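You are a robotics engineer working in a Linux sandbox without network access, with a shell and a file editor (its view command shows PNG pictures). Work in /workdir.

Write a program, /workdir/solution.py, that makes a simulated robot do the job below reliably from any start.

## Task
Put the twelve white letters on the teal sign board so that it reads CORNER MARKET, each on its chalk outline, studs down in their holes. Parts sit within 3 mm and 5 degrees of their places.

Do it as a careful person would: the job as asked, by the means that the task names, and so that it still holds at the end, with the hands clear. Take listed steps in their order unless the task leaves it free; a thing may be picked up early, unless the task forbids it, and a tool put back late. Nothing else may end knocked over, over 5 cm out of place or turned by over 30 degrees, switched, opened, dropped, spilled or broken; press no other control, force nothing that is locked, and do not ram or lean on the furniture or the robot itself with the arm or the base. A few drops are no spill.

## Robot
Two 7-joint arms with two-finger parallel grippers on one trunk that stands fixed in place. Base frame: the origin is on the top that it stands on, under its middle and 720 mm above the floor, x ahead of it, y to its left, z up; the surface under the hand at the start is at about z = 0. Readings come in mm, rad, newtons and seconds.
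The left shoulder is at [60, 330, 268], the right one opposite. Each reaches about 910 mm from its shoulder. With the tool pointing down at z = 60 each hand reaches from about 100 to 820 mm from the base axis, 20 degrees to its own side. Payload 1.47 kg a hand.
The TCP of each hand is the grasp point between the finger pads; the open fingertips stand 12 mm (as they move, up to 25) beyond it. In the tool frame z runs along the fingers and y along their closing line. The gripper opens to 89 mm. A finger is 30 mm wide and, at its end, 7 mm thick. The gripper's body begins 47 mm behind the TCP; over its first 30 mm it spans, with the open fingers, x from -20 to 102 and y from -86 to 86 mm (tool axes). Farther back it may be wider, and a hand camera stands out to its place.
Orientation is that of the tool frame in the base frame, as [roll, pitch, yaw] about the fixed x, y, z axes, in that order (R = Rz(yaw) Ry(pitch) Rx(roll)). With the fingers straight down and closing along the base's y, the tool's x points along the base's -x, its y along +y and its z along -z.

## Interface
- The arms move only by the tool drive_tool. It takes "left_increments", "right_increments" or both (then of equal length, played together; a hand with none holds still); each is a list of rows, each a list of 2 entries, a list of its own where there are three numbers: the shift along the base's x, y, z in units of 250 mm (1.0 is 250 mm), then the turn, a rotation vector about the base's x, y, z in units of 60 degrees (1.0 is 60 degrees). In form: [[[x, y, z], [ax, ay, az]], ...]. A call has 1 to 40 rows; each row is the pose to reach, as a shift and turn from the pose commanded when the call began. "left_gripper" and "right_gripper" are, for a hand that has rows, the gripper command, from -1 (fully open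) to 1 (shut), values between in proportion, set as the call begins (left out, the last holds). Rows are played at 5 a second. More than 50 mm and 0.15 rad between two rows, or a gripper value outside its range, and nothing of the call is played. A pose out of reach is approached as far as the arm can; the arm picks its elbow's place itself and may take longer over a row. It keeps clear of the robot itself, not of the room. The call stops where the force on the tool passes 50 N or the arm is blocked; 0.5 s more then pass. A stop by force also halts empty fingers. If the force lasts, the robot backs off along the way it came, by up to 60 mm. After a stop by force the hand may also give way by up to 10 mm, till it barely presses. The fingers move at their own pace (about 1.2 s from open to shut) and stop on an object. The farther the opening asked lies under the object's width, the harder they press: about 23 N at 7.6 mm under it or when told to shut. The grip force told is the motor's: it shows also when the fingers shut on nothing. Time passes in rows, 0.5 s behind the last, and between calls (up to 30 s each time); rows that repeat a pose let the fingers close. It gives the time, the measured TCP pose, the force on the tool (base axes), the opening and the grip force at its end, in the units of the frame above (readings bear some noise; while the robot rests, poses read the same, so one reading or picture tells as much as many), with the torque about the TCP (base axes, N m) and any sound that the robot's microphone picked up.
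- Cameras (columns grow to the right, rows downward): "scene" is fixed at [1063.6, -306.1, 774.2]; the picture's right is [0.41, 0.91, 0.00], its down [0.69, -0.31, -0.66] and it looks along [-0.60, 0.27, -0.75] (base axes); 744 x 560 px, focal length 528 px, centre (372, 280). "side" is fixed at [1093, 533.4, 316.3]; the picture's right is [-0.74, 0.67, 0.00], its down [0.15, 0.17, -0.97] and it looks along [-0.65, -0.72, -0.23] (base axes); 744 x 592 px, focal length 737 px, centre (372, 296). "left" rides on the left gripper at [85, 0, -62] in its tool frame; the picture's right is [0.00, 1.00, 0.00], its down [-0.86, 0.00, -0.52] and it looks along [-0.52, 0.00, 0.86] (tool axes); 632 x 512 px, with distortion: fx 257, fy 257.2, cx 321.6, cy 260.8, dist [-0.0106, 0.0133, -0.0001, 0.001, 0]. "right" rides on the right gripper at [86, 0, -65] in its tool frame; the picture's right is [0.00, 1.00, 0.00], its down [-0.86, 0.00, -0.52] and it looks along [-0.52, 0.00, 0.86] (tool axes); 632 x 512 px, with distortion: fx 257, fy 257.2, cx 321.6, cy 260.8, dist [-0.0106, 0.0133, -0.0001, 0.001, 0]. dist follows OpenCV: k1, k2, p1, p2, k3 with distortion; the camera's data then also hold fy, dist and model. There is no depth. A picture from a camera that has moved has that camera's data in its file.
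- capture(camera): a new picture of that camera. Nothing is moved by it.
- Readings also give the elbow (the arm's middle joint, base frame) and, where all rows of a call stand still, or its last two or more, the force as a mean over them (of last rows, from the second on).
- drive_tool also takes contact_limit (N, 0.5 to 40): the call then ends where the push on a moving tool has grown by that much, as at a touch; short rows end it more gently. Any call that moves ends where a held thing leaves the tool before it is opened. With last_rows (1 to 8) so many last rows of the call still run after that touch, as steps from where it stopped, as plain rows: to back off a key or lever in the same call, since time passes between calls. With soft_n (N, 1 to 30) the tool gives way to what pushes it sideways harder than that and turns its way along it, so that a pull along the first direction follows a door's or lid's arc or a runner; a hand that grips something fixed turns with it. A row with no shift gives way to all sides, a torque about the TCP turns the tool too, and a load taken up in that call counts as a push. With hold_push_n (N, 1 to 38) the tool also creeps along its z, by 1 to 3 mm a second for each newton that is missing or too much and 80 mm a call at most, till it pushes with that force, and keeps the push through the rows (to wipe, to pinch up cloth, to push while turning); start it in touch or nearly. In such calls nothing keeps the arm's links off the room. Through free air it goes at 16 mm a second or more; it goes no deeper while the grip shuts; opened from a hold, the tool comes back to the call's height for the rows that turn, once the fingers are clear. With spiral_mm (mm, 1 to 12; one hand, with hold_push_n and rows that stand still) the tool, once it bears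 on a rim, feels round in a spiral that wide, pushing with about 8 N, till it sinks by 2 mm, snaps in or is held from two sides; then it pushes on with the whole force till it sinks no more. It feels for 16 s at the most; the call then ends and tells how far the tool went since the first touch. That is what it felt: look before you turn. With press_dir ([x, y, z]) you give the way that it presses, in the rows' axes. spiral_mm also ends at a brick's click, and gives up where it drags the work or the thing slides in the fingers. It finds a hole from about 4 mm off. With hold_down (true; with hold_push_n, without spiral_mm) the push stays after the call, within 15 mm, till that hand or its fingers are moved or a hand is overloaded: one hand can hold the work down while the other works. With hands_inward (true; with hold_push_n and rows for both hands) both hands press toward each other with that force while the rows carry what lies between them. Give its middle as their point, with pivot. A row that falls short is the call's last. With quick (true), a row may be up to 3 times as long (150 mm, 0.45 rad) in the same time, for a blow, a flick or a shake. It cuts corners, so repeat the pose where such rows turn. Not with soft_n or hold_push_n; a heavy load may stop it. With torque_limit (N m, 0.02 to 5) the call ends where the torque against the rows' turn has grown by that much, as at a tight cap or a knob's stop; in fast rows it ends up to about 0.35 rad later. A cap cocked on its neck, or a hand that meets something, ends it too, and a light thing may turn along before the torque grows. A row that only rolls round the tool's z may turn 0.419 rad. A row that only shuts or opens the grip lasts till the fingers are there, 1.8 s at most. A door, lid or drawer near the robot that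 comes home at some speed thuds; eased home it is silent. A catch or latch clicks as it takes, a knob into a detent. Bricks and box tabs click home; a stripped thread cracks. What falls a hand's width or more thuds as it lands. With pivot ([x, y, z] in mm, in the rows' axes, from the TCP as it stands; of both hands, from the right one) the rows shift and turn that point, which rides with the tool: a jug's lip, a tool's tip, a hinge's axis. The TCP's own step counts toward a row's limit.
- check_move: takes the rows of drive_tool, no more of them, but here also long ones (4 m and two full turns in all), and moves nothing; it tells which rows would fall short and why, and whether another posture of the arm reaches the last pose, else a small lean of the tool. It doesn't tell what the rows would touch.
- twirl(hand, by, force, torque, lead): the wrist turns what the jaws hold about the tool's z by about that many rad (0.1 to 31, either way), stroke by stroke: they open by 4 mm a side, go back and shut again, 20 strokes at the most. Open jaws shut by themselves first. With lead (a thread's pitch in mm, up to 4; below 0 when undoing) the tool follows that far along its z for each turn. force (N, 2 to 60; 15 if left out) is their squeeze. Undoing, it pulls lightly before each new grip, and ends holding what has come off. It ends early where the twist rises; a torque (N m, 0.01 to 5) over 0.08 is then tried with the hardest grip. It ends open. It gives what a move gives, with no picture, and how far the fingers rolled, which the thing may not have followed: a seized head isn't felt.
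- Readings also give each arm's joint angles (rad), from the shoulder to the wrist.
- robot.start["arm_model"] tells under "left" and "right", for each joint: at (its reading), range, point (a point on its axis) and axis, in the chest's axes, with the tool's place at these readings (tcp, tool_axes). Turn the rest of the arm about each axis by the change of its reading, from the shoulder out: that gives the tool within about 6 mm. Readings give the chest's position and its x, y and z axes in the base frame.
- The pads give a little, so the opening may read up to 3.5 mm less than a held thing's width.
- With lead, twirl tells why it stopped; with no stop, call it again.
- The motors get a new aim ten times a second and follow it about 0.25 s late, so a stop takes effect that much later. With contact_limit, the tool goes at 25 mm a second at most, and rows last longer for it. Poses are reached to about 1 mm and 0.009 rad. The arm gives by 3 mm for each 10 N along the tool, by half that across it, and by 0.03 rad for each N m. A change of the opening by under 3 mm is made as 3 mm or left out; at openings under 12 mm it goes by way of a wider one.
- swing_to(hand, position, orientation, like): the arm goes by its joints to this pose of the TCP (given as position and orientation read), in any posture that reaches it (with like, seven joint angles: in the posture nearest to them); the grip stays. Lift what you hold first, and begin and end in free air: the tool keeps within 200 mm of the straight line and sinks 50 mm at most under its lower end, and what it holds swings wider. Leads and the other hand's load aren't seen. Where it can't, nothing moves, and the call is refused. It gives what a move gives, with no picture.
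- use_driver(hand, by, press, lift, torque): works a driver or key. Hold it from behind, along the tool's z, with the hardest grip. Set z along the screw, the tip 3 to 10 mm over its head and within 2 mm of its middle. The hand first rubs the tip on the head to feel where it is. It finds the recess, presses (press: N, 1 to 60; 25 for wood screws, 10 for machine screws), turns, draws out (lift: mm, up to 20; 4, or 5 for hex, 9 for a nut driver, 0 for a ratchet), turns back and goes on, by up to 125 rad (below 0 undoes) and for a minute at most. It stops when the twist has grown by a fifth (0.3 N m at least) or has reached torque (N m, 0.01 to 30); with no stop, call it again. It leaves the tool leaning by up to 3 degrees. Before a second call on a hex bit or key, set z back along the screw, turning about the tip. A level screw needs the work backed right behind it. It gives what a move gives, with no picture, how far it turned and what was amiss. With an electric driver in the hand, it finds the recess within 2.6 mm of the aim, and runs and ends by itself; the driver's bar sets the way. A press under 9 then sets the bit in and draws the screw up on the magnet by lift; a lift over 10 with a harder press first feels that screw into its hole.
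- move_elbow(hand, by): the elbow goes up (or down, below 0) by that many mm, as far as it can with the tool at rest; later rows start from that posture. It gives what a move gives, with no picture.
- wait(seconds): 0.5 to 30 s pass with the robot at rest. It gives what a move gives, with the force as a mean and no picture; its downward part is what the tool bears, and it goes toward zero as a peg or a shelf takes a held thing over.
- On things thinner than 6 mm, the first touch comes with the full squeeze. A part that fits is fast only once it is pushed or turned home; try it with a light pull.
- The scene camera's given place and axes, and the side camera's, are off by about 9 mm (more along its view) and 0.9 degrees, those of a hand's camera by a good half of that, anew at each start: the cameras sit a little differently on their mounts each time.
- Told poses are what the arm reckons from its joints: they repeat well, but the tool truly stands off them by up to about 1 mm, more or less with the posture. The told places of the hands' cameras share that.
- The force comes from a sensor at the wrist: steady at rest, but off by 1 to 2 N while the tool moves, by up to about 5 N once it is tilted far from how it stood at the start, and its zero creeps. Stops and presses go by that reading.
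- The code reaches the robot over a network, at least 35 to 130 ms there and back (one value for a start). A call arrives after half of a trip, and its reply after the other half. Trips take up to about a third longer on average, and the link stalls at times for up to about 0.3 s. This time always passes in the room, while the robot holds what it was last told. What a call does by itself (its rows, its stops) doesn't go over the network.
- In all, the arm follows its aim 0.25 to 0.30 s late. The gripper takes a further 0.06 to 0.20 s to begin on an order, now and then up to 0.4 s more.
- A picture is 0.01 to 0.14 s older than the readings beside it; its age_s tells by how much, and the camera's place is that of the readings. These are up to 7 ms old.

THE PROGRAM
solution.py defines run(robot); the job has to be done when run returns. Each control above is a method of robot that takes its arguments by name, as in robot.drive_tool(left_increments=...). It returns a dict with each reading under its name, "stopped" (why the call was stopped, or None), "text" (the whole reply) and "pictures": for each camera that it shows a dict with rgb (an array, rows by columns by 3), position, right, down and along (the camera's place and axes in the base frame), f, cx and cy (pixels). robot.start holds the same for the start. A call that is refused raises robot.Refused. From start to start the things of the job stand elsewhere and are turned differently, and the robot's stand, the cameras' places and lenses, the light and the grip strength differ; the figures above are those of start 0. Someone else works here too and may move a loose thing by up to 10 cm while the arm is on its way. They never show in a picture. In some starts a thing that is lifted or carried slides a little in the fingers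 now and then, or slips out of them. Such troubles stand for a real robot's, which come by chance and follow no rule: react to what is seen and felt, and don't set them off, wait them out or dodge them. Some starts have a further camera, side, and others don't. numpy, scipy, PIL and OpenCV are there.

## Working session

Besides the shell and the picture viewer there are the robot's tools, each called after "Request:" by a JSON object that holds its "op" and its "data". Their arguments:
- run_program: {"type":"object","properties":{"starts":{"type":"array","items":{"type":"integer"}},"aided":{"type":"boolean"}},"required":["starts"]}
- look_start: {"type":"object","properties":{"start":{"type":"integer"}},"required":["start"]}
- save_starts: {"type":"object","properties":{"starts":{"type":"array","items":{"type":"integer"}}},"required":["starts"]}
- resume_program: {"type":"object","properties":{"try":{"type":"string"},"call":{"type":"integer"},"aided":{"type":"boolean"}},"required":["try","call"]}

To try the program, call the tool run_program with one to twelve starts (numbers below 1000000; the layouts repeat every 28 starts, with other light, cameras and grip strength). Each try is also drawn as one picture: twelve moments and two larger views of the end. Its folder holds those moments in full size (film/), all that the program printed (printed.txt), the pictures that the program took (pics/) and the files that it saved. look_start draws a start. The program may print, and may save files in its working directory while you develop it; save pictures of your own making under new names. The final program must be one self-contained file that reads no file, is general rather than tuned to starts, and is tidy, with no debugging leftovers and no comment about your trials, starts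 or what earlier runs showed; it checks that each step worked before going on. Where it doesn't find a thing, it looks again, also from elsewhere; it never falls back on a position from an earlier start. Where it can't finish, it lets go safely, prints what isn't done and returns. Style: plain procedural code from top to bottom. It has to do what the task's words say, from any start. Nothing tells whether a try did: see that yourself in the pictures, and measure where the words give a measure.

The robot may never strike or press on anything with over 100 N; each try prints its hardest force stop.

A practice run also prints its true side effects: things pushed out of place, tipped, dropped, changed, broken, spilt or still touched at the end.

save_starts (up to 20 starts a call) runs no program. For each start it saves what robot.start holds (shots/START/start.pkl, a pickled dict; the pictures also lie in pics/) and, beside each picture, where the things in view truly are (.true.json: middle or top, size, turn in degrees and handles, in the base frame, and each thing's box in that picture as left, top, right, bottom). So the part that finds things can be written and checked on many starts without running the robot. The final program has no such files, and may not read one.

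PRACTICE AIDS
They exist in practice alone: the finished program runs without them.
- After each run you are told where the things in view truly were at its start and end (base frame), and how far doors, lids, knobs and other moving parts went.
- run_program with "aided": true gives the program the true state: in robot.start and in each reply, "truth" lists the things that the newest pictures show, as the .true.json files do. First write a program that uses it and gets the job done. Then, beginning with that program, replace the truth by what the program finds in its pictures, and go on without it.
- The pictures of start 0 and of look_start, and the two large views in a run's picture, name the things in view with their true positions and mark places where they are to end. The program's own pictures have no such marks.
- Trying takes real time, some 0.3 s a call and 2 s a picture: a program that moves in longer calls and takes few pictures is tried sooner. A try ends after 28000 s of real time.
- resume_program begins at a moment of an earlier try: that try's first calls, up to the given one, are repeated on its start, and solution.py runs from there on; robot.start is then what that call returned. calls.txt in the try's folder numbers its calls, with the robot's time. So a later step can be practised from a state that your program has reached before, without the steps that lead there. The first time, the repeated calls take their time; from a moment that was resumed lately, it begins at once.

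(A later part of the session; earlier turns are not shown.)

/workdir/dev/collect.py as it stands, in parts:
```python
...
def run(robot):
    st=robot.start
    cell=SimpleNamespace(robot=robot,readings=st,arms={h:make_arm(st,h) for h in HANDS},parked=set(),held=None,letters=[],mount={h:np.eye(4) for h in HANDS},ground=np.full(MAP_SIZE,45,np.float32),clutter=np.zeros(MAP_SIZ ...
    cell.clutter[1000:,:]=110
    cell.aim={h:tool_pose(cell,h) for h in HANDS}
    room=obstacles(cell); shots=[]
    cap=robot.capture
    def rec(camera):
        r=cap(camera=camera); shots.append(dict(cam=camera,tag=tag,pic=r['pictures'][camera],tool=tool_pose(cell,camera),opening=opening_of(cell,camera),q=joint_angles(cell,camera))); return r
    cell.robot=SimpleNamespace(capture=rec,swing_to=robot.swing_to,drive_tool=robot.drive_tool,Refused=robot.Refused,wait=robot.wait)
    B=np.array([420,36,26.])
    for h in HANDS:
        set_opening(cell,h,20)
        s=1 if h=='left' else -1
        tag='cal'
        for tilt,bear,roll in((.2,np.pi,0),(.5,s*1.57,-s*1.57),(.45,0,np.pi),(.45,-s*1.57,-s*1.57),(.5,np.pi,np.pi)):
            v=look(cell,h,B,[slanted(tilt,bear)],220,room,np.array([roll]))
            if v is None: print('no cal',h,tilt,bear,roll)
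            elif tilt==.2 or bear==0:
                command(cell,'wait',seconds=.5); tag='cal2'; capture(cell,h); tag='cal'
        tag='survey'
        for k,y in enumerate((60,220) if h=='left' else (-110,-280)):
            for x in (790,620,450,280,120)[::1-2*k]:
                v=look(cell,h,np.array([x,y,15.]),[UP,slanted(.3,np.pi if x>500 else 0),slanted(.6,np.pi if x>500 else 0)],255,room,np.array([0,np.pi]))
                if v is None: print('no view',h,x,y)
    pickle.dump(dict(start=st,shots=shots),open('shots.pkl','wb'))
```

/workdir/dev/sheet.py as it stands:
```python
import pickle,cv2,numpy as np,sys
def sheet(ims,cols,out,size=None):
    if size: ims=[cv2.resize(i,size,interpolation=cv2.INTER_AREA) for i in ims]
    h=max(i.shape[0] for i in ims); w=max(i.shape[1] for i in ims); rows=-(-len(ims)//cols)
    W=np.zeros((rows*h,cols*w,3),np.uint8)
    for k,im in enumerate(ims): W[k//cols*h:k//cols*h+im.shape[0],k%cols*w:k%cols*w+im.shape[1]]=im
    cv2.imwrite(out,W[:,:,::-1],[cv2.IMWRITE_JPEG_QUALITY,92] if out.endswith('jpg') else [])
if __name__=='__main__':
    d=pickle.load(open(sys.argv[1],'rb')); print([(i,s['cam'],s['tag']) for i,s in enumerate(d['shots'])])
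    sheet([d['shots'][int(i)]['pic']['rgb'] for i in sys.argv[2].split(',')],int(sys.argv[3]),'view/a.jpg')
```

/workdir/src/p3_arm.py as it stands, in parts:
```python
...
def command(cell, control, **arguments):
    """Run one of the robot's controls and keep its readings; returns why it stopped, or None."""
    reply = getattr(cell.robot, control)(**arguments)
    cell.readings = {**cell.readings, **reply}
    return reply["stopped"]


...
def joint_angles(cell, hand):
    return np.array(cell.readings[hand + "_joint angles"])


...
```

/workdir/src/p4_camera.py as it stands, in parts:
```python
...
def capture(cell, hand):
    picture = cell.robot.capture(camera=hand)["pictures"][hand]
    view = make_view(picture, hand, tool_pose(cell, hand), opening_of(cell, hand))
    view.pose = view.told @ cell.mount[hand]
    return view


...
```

```bash
cd /workdir; python3 - <<'E'
import json,glob
for i in range(28):
    th={}
    for f in glob.glob(f'shots/{i}/pics/*.true.json'):
        for t in json.load(open(f))['things']:
            th[(t['name'],tuple(t['centre']))]=t
    print('==',i,end=' ')
    for k,t in sorted(th.items()):
        n=t['name'].replace('cut ','').replace(' letter','')
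        if len(n)<6: print(n,*[int(x) for x in t['centre']],'y%d'%t['yaw'],'t%d'%t['tilt'], end='; ')
    print()
E
cat shots/0/pics/000_scene.true.json | head -60
```

```text
== 0 a 451 -201 30 y-90 t0; c 451 -113 30 y180 t0; e 508 -291 13 y-160 t22; e 640 173 13 y129 t22; k 707 -280 14 y168 t18; m 623 -113 30 y180 t0; n 789 -227 15 y-28 t20; o 349 -150 14 y-175 t0; r 251 -154 14 y-92 t0; r 537 -201 30 y-180 t0; r 811 132 14 y-169 t19; t 339 -257 12 y-58 t17; 
== 1 a 509 -285 12 y86 t14; c 401 -113 30 y180 t0; e 403 -299 13 y-29 t22; e 790 -13 14 y162 t180; k 707 -293 14 y27 t18; m 733 -162 18 y-135 t21; n 659 -113 30 y180 t0; o 38 178 14 y152 t180; r 320 -123 14 y-6 t0; r 328 -248 14 y46 t19; r 699 169 14 y-5 t19; t 232 -120 12 y75 t17; 
== 2 a 259 -184 12 y142 t14; c 401 -113 30 y180 t0; e 644 -288 13 y-130 t22; e 763 99 16 y8 t11; k 752 -194 14 y65 t180; m 573 -113 30 y180 t0; n 489 -288 14 y-153 t0; o 133 84 30 y-90 t0; r 176 -122 14 y82 t0; r 262 -112 14 y60 t0; r 686 177 14 y-122 t0; t 487 -113 30 y90 t0; 
== 3 a 283 -168 12 y-139 t14; c 401 -113 30 y180 t0; e 463 -303 13 y64 t22; e 512 182 13 y-96 t22; k 668 -291 23 y-86 t90; m 573 -113 30 y180 t0; n 738 -137 14 y-20 t0; o 133 84 30 y-90 t0; r 133 -12 30 y-180 t0; r 380 -279 14 y-9 t0; r 757 95 21 y-112 t16; t 197 -151 12 y43 t17; 
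== 4 a 293 -266 12 y-87 t14; c 401 -113 30 y180 t0; e 670 -298 16 y-78 t90; e 794 18 16 y175 t90; k 611 -278 14 y-109 t3; m 317 -164 14 y-162 t15; n 744 -115 14 y-17 t0; o 133 84 30 y-90 t0; r 97 155 20 y-164 t29; r 231 -95 16 y139 t4; r 685 168 14 y-133 t0; t 495 -262 20 y-105 t129; 
== 5 a 355 -274 13 y-36 t14; c 401 -113 30 y180 t0; e 652 169 16 y-137 t90; e 721 -274 16 y-173 t90; k 737 -160 14 y-16 t18; m 435 -290 14 y-95 t15; n 752 -68 18 y18 t27; o 213 -142 14 y112 t0; r 314 -174 14 y71 t0; r 646 -287 14 y-178 t0; r 760 53 20 y71 t29; t 487 -113 30 y90 t0; 
== 6 a 306 -136 12 y47 t14; c 401 -113 30 y-180 t0; e 672 171 13 y63 t22; e 729 -146 13 y-5 t22; k 329 -254 13 y133 t16; m 573 -113 30 y-180 t0; n 418 -292 14 y165 t0; o 176 -163 14 y-139 t0; r 133 -12 30 y-180 t0; r 501 -287 14 y160 t0; r 803 95 14 y0 t180; t 707 -263 14 y-64 t180; 
== 7 a 334 -185 12 y-13 t14; c 401 -113 30 y180 t0; e 554 172 14 y38 t16; e 573 -201 30 y90 t0; k 399 -291 14 y-168 t18; m 660 -291 14 y-66 t15; n 659 -113 30 y180 t0; o 218 -200 14 y36 t0; r 181 -107 14 y121 t0; r 713 168 13 y82 t22; r 737 -165 14 y108 t0; t 749 -74 12 y136 t17; 
== 8 a 444 -318 12 y-90 t14; c 401 -113 30 y180 t0; e 573 -201 30 y90 t0; e 746 161 13 y71 t22; k 724 -234 20 y-179 t38; m 646 -286 14 y2 t15; n 744 -147 14 y55 t16; o 126 -91 13 y71 t25; r 218 -107 14 y27 t0; r 294 -152 14 y104 t0; r 675 37 30 y124 t0; t 487 -113 30 y90 t0; 
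== 9 a 390 -294 12 y-79 t14; c 401 -113 30 y180 t0; e 544 187 16 y174 t90; e 570 -275 16 y-17 t90; k 639 -275 13 y-174 t16; m 719 -43 30 y-8 t0; n 736 -210 19 y-42 t34; o 148 -108 14 y103 t0; r 227 -183 14 y92 t0; r 305 -152 14 y93 t0; r 767 65 14 y-1 t19; t 315 -231 12 y-4 t17; 
== 10 a 749 -272 12 y-13 t14; c 401 -113 30 y180 t0; e 302 -195 13 y36 t22; e 655 171 13 y86 t22; k 480 -284 14 y-110 t18; m 736 -179 14 y-81 t15; n 714 -91 22 y-103 t33; o 210 -130 14 y101 t0; r 131 174 14 y28 t0; r 377 -278 16 y137 t26; r 772 22 13 y-80 t22; t 487 -113 30 y90 t0; 
== 11 a 568 -307 14 y-104 t180; c 401 -113 30 y-180 t0; e 311 -263 13 y6 t22; e 689 150 20 y-149 t30; k 731 -253 14 y-105 t18; m 573 -113 30 y-180 t0; n 640 -283 14 y-111 t0; o 301 172 14 y-37 t0; r 304 -96 14 y-179 t0; r 739 -98 16 y143 t27; r 766 50 14 y148 t19; t 487 -113 30 y90 t0; 
== 12 a 169 -146 12 y65 t14; c 401 -113 30 y180 t0; e 563 185 13 y160 t22; e 722 -176 13 y0 t22; k 659 -201 30 y180 t0; m 667 -302 14 y-43 t15; n 791 -62 20 y-19 t165; o 133 84 30 y-90 t0; r 133 -12 30 y-180 t0; r 453 -286 14 y30 t19; r 785 148 14 y1 t180; t 259 -170 12 y-139 t17; 
== 13 a 327 -225 12 y-7 t14; c 401 -113 30 y180 t0; e 573 -201 30 y90 t0; e 696 182 13 y-126 t22; k 659 -201 30 y-180 t0; m 516 -281 14 y73 t15; n 659 -113 30 y-180 t0; o 133 -99 14 y120 t0; r 272 -116 14 y-40 t0; r 719 -275 14 y43 t0; r 760 55 23 y-144 t90; t 487 -113 30 y90 t0; 
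== 14 a 186 -184 12 y-88 t14; c 401 -113 30 y180 t0; e 650 176 13 y-162 t22; e 745 -239 13 y163 t22; k 633 -277 17 y-141 t22; m 511 -302 14 y-62 t15; n 748 -132 14 y-112 t16; o 41 144 13 y-75 t25; r 175 -101 13 y-13 t22; r 356 -283 14 y42 t0; r 677 -12 30 y180 t0; t 294 -171 12 y89 t17; 
== 15 a 401 -201 30 y-90 t0; c 401 -113 30 y180 t0; e 330 -103 13 y142 t22; e 762 40 20 y27 t30; k 389 -292 14 y-172 t18; m 642 -305 14 y-46 t15; n 734 -104 21 y124 t15; o 160 168 13 y151 t25; r 128 -72 22 y40 t34; r 473 -313 14 y-101 t180; r 691 185 14 y95 t0; t 283 -252 12 y-68 t17; 
== 16 a 240 -137 12 y-88 t14; c 401 -113 30 y180 t0; e 580 175 13 y13 t22; e 740 -121 13 y-75 t22; k 729 -226 13 y-14 t16; m 614 -290 14 y-80 t15; n 659 -113 30 y180 t0; o 134 -90 14 y-91 t0; r 145 172 14 y-11 t0; r 422 -286 14 y-66 t0; r 677 -12 30 y-180 t0; t 520 -296 12 y45 t17; 
== 17 a 226 -186 12 y27 t14; c 401 -113 30 y180 t0; e 312 -236 13 y-39 t22; e 783 25 14 y-162 t180; k 659 -201 30 y180 t0; m 573 -113 30 y180 t0; n 726 -247 15 y151 t19; o 68 157 13 y113 t25; r 325 -148 14 y160 t0; r 487 -201 30 y-180 t0; r 645 166 17 y149 t42; t 445 -294 12 y-38 t17; 
== 18 a 407 -281 12 y98 t14; c 401 -113 30 y-180 t0; e 315 -117 13 y142 t22; e 772 81 16 y112 t90; k 680 -283 23 y-11 t90; m 573 -113 30 y180 t0; n 735 -128 14 y-91 t0; o 199 -126 14 y-66 t0; r 133 -12 30 y-180 t0; r 487 -201 30 y-180 t0; r 586 178 14 y-166 t0; t 487 -113 30 y90 t0; 
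== 19 a 401 -201 30 y-90 t0; c 401 -113 30 y180 t0; e 794 -31 17 y-5 t173; e 806 39 14 y16 t180; k 439 -273 14 y-91 t18; m 322 -211 14 y80 t12; n 708 -251 23 y25 t36; o 126 -105 14 y-121 t0; r 133 -12 30 y-180 t0; r 224 -148 14 y-18 t0; r 714 169 16 y-30 t27; t 487 -113 30 y90 t0; 
== 20 a 273 -86 12 y73 t14; c 401 -113 30 y180 t0; e 573 -201 30 y90 t0; e 649 161 20 y-7 t23; k 438 -278 14 y-80 t18; m 697 -287 14 y21 t15; n 650 -52 30 y108 t0; o 173 -106 14 y176 t0; r 48 137 14 y-19 t19; r 373 -278 14 y-173 t0; r 776 72 14 y34 t28; t 244 -164 12 y124 t17; 
== 21 a 371 -161 12 y-28 t14; c 451 -113 30 y180 t0; e 424 -286 13 y36 t22; e 588 166 13 y-91 t22; k 716 -302 14 y93 t18; m 529 -302 14 y-113 t15; n 786 -265 14 y-89 t0; o 245 -175 14 y18 t0; r 261 -98 14 y-116 t0; r 710 156 14 y-100 t19; r 797 -108 14 y-178 t0; t 537 -113 30 y90 t0; 
== 22 a 630 -284 12 y66 t14; c 401 -113 30 y180 t0; e 319 -99 13 y156 t22; e 536 173 13 y10 t22; k 702 -285 14 y-137 t18; m 725 -188 20 y-101 t28; n 659 -113 30 y180 t0; o 254 -125 14 y167 t0; r 133 -12 30 y-180 t0; r 486 -260 18 y-119 t37; r 644 182 14 y-15 t0; t 287 -217 12 y128 t17; 
== 23 a 643 -287 12 y-4 t14; c 401 -113 30 y180 t0; e 314 -173 13 y-108 t22; e 765 110 13 y-18 t22; k 721 -236 20 y178 t39; m 573 -113 30 y180 t0; n 733 -131 19 y157 t34; o 145 166 14 y-36 t0; r 166 -108 14 y-58 t0; r 315 -106 14 y8 t0; r 638 179 14 y105 t0; t 494 -280 12 y1 t17; 
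== 24 a 358 -144 16 y111 t90; c 451 -113 30 y180 t0; e 428 -289 16 y162 t90; e 792 152 14 y42 t22; k 717 -276 16 y170 t20; m 623 -113 30 y180 t0; n 709 -113 30 y180 t0; o 248 -110 14 y-158 t0; r 183 -12 30 y-180 t0; r 519 -259 18 y-122 t38; r 834 -45 18 y-15 t169; t 825 -111 16 y-172 t173; 
== 25 a 177 -111 14 y-59 t180; c 401 -113 30 y-180 t0; e 313 -125 13 y-89 t22; e 765 56 13 y0 t22; k 772 -199 14 y14 t180; m 258 -205 14 y-40 t15; n 763 -109 14 y-167 t180; o 132 168 14 y-10 t0; r 133 -12 30 y-180 t0; r 246 -114 14 y119 t19; r 602 166 14 y-98 t0; t 448 -297 12 y-99 t17; 
== 26 a 311 -104 12 y52 t14; c 401 -113 30 y180 t0; e 475 -283 13 y49 t22; e 589 170 13 y60 t22; k 735 -194 15 y-163 t21; m 573 -113 30 y180 t0; n 659 -113 30 y180 t0; o 133 84 30 y-90 t0; r 278 -215 14 y52 t0; r 487 -201 30 y-180 t0; r 677 -12 30 y-180 t0; t 655 -275 12 y112 t17; 
== 27 a 234 -100 12 y98 t14; c 401 -113 30 y180 t0; e 397 -290 13 y-114 t22; e 521 174 13 y-53 t22; k 734 -253 13 y-109 t16; m 511 -301 14 y-26 t15; n 659 -113 30 y180 t0; o 79 189 14 y109 t180; r 133 -12 30 y-180 t0; r 487 -201 30 y-180 t0; r 771 127 13 y-2 t22; t 737 -147 12 y96 t17; 
{"time_s": 0.0, "things": [{"name": "cut c letter", "centre": [451.0, -113.0, 30.0], "size": [47.0, 55.0, 28.0], "yaw": 180.0, "tilt": 0, "foot_top_z": [16.0, 44.0], "box": [317, 276, 347, 303]}, {"name": "cut o letter", "centre": [349.0, -150.0, 14.0], "size": [45.0, 56.0, 28.0], "yaw": -175.0, "tilt": 0, "foot_top_z": [0.0, 28.0], "box": [282, 254, 310, 277]}, {"name": "cut r letter", "centre": [537.0, -201.0, 30.0], "size": [40.0, 56.0, 28.0], "yaw": -180.0, "tilt": 0, "foot_top_z": [16.0, 44.0], "box": [285, 323, 322, 357]}, {"name": "cut n letter", "centre": [789.0, -227.0, 15.0], "size": [46.0, 56.0, 28.0], "yaw": -28.0, "tilt": 20, "foot_top_z":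 [-9.0, 40.0], "box": [322, 466, 365, 502]}, {"name": "cut e letter", "centre": [508.0, -291.0, 13.0], "size": [32.0, 56.0, 28.0], "yaw": -160.0, "tilt": 22, "foot_top_z": [-9.0, 36.0], "box": [230, 334, 269, 368]}, {"name": "cut r letter", "centre": [811.0, 132.0, 14.0], "size": [40.0, 56.0, 28.0], "yaw": -169.0, "tilt": 19, "foot_top_z": [-9.0, 38.0], "box": [540, 384, 580, 425]}, {"name": "cut m letter", "centre": [623.0, -113.0, 30.0], "size": [52.0, 56.0, 28.0], "yaw": 180.0, "tilt": 0, "foot_top_z": [16.0, 44.0], "box": [348, 341, 391, 382]}, {"name": "cut a letter", "centre": [451.0, -201.0, 30.0], "size": [52.0, 56.0, 28.0], "yaw": -90.0, "tilt": 0, "foot_top_z": [16.0, 44.0], "box": [268, 287, 296, 320]}, {"name": "cut r letter", "centre": [251.0, -154.0, 14.0], "size": [40.0, 56.0, 28.0], "yaw": -92.0, "tilt": 0, "foot_top_z": [0.0, 28.0], "box": [266, 221, 293, 247]}, {"name": "cut k letter", "centre": [707.0, -280.0, 14.0], "size": [46.0, 56.0, 28.0], "yaw": 168.0, "tilt": 18, "foot_top_z": [-10.0, 38.0], "box": [271, 430, 313, 469]}, {"name": "cut e letter", "centre": [640.0, 173.0, 13.0], "size": [32.0, 56.0, 28.0], "yaw": 129.0, "tilt": 22, "foot_top_z": [-9.0, 36.0], "box": [499, 305, 536, 335]}, {"name": "cut t letter", "centre": [339.0, -257.0, 12.0], "size": [40.0, 56.0, 28.0], "yaw": -58.0, "tilt": 17, "foot_top_z": [-10.0, 34.0], "box": [228, 268, 261, 296]}, {"name": "sign board", "centre": [455.0, 36.0, 20.0], "size": [390.0, 174.0, 12.0], "yaw": 180.0, "tilt": 0, "foot_top_z": [14.0, 26.0], "box": [327, 200, 497, 367]}, {"name": "sign jig board", "centre": [455.0, -54.0, 13.0], "size": [680.0, 386.0, 26.0], "yaw": 180.0, "tilt": 0, "foot_top_z": [0.0, 26.0], "box": [257, 168, 551, 472]}]}
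```

View /workdir/view/scenes0.jpg

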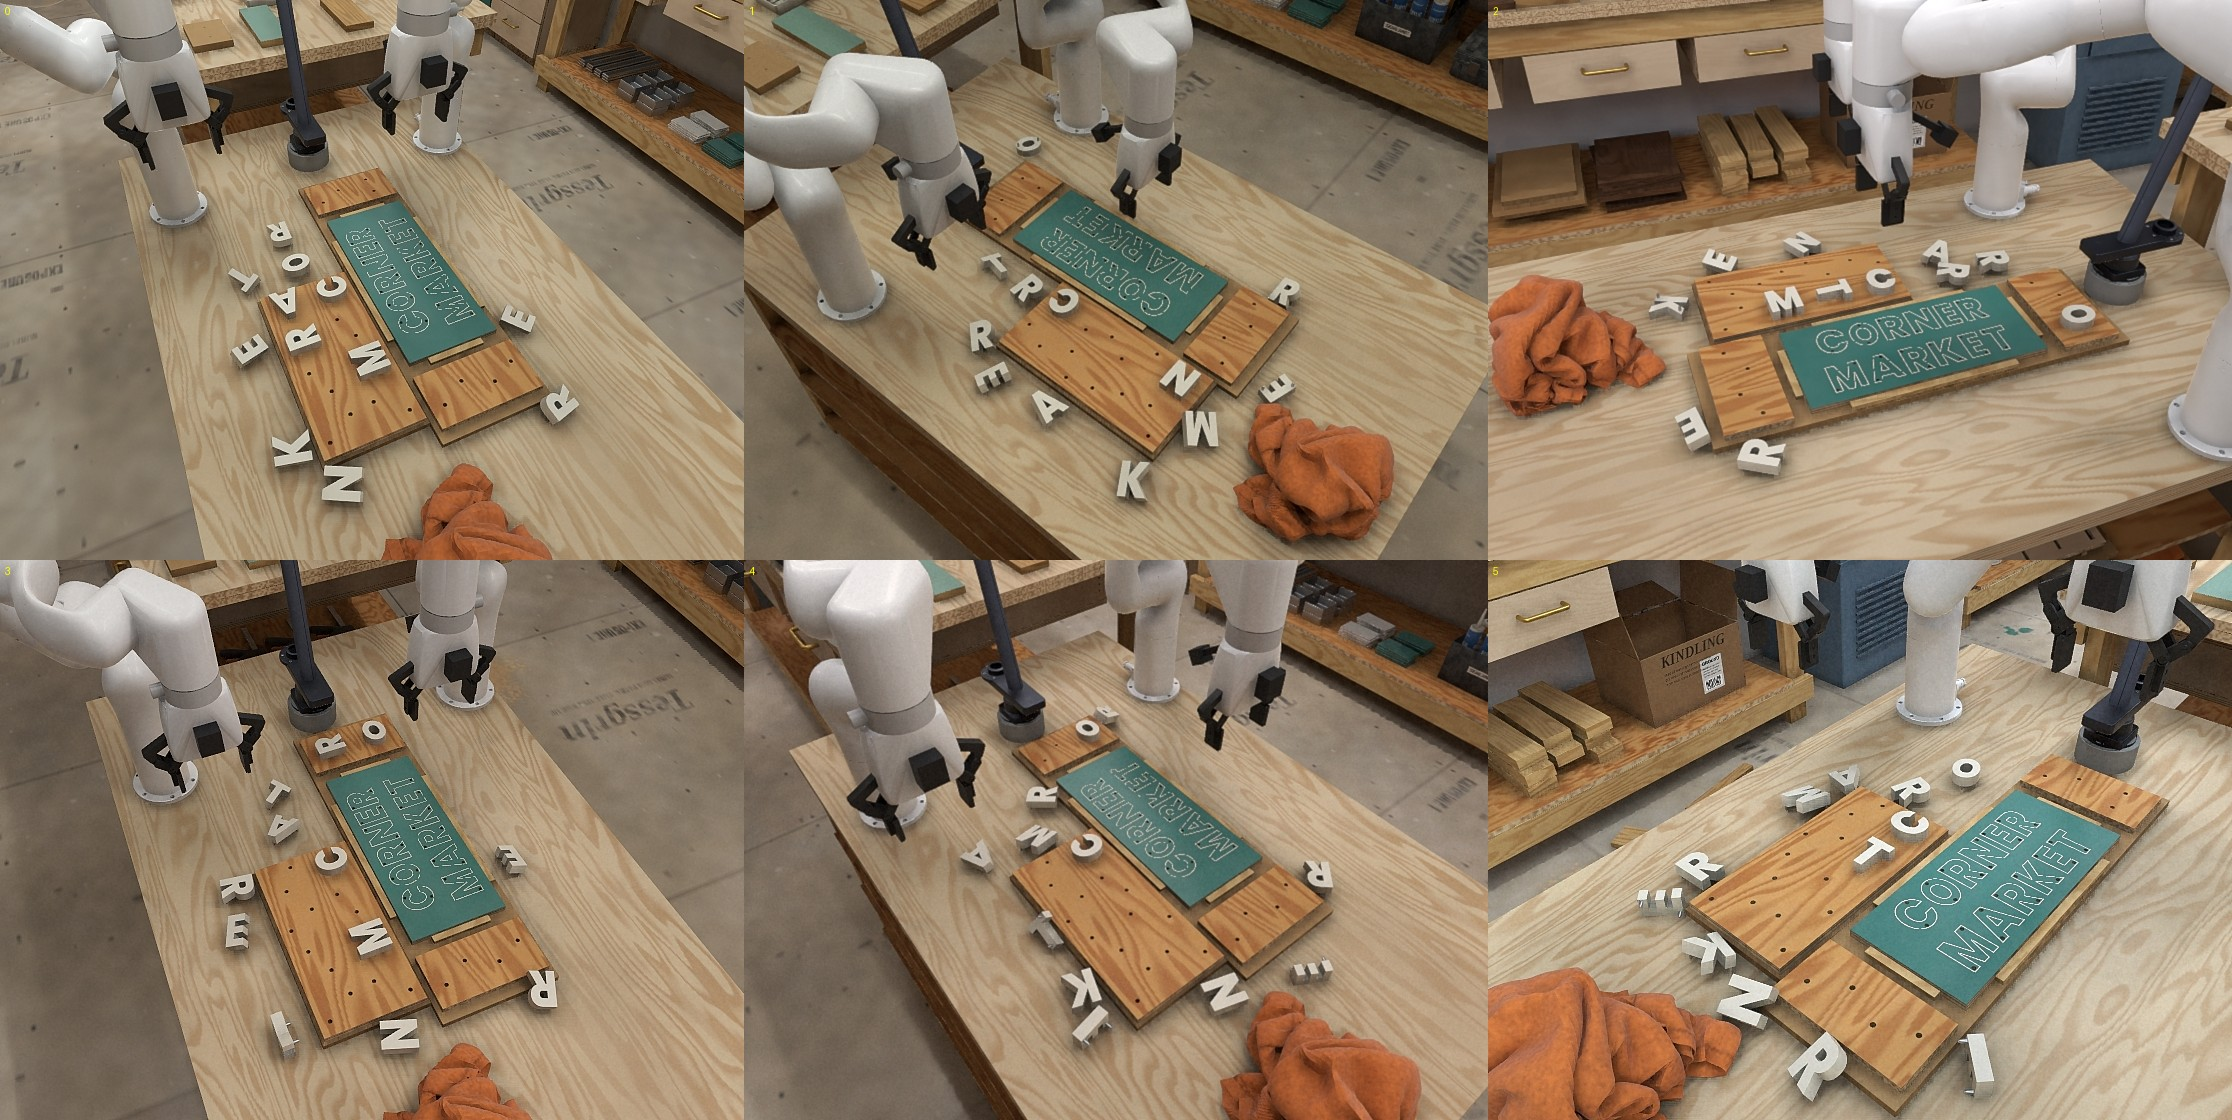

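```bash
cd /workdir; python3 dev/sheet.py runs/007_start32/shots.pkl 7,8,9,10,23,24,25,26,27 3 | cut -c1-900; cat runs/007_start32/printed.txt; cat runs/007_start32/calls.txt | tail -5
```

```text
[(0, 'left', 'cal'), (1, 'left', 'cal2'), (2, 'left', 'cal'), (3, 'left', 'cal'), (4, 'left', 'cal2'), (5, 'left', 'cal'), (6, 'left', 'cal'), (7, 'left', 'survey'), (8, 'left', 'survey'), (9, 'left', 'survey'), (10, 'left', 'survey'), (11, 'left', 'survey'), (12, 'left', 'survey'), (13, 'left', 'survey'), (14, 'left', 'survey'), (15, 'left', 'survey'), (16, 'left', 'survey'), (17, 'right', 'cal'), (18, 'right', 'cal2'), (19, 'right', 'cal'), (20, 'right', 'cal'), (21, 'right', 'cal2'), (22, 'right', 'cal'), (23, 'right', 'survey'), (24, 'right', 'survey'), (25, 'right', 'survey'), (26, 'right', 'survey'), (27, 'right', 'survey'), (28, 'right', 'survey'), (29, 'right', 'survey'), (30, 'right', 'survey'), (31, 'right', 'survey'), (32, 'right', 'survey')]
no cal right 0.45 1.57 1.57
66 85.3 s capture
67 87.0 s swing_to
68 87.1 s capture
69 88.8 s swing_to
70 88.8 s capture
```

View /workdir/view/a.jpg

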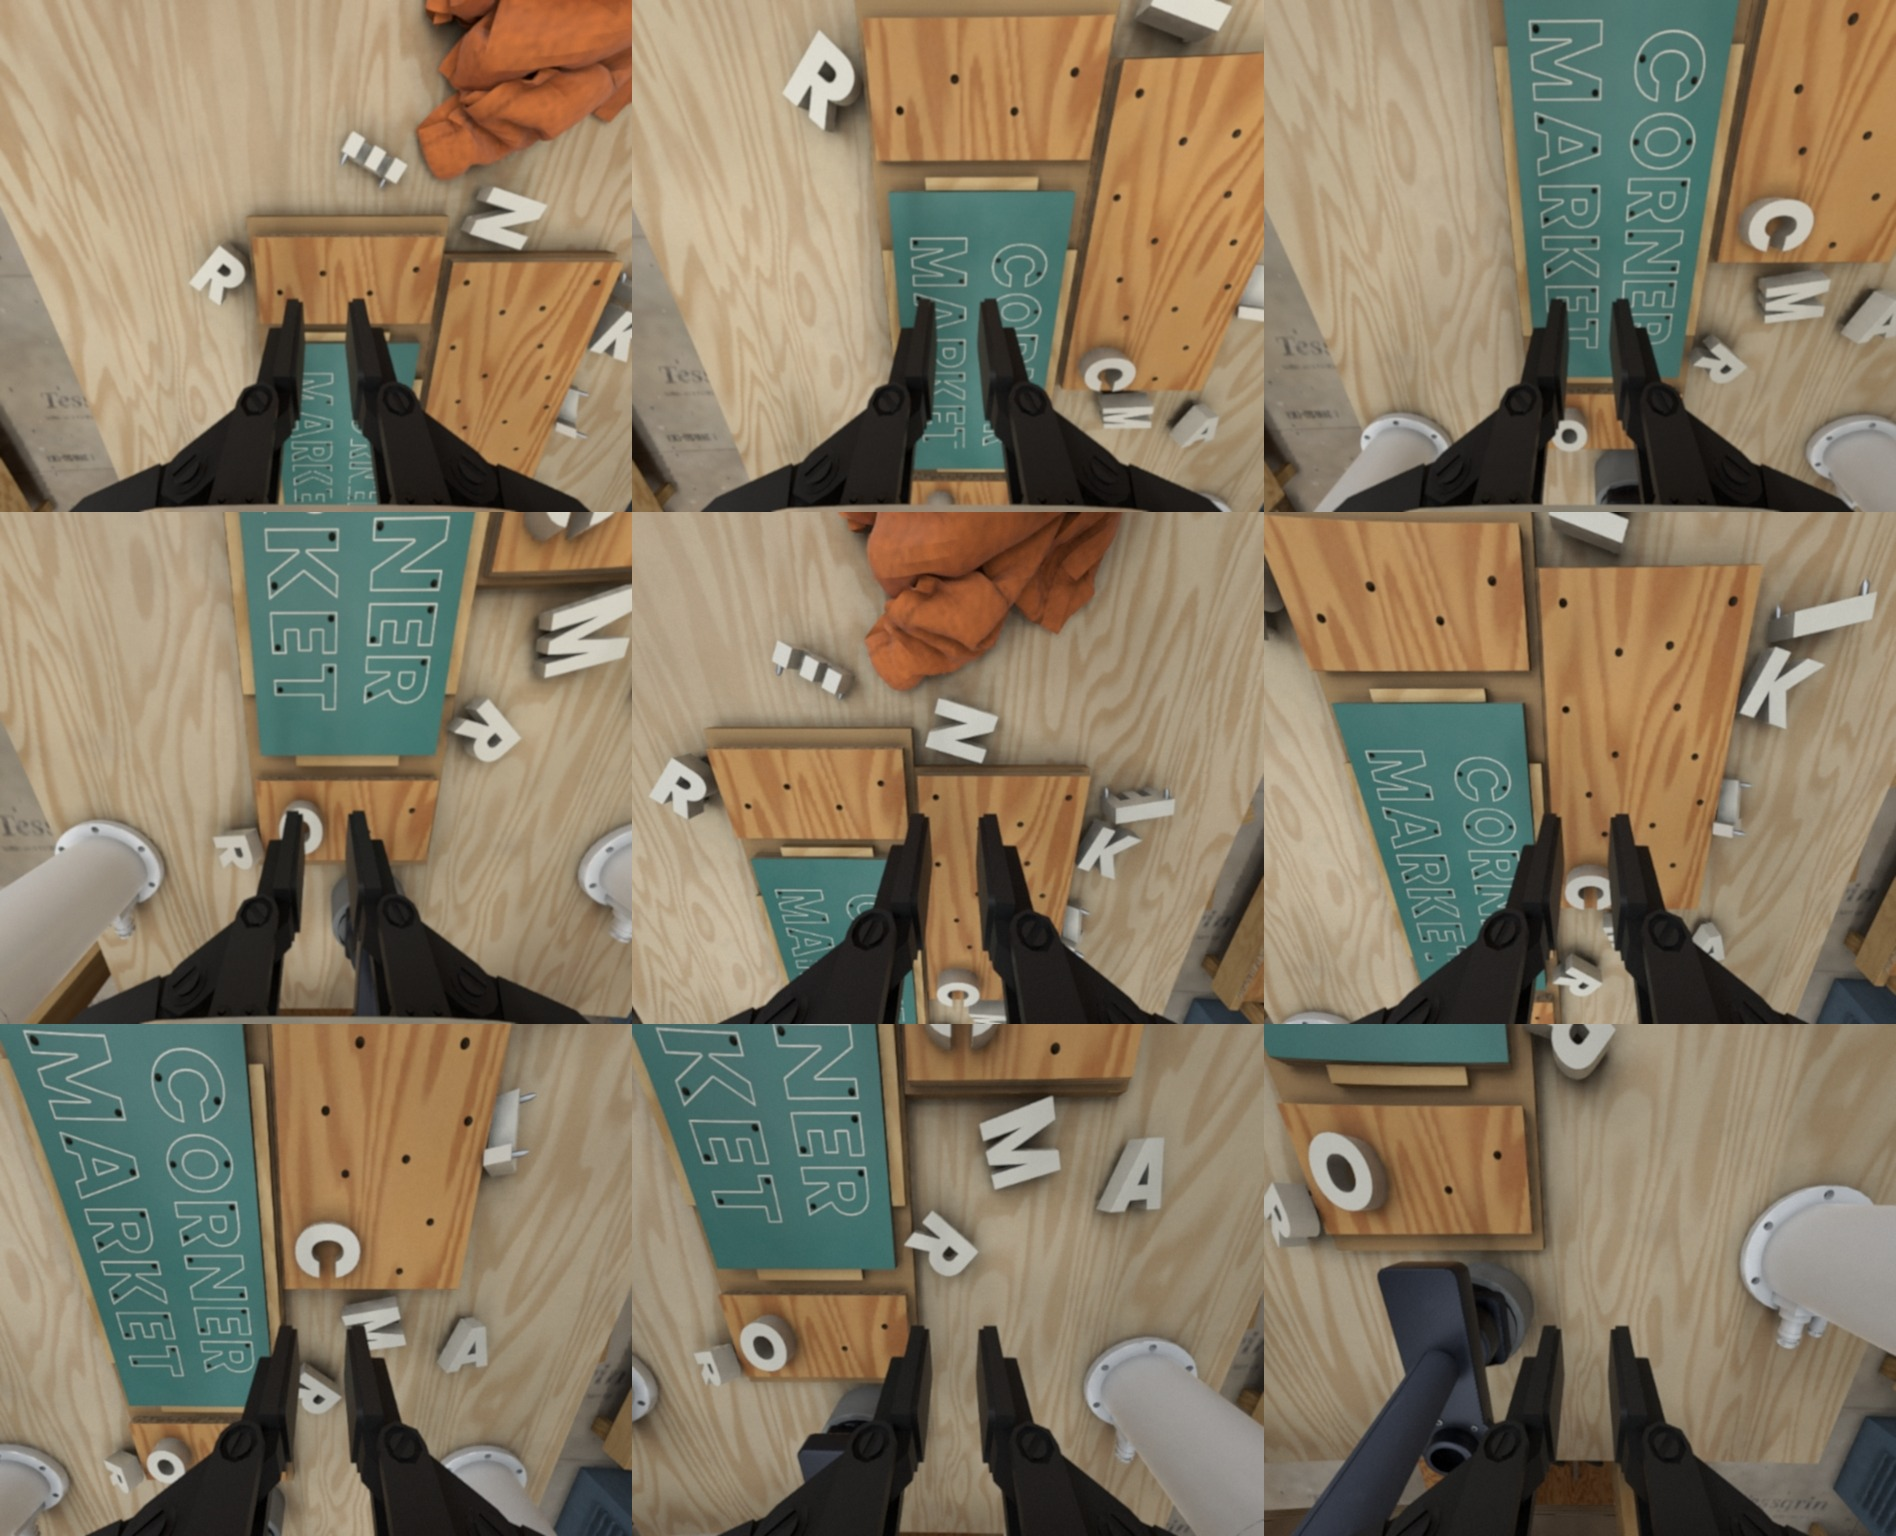

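```bash
cd /workdir; python3 - <<'E'
s=open('dev/collect.py').read()
s=s.replace("q=joint_angles(cell,camera)))","q=joint_angles(cell,camera),truth=r.get('truth')))")
s=s.replace("""            elif tilt==.2 or bear==0:
                command(cell,'wait',seconds=.5); tag='cal2'; capture(cell,h); tag='cal'
""","")
open('dev/collect.py','w').write(s)
E
cat src/p1_model.py src/p2_shapes.py src/p3_arm.py src/p4_camera.py dev/collect.py > solution.py
```

```text
(no output)
```

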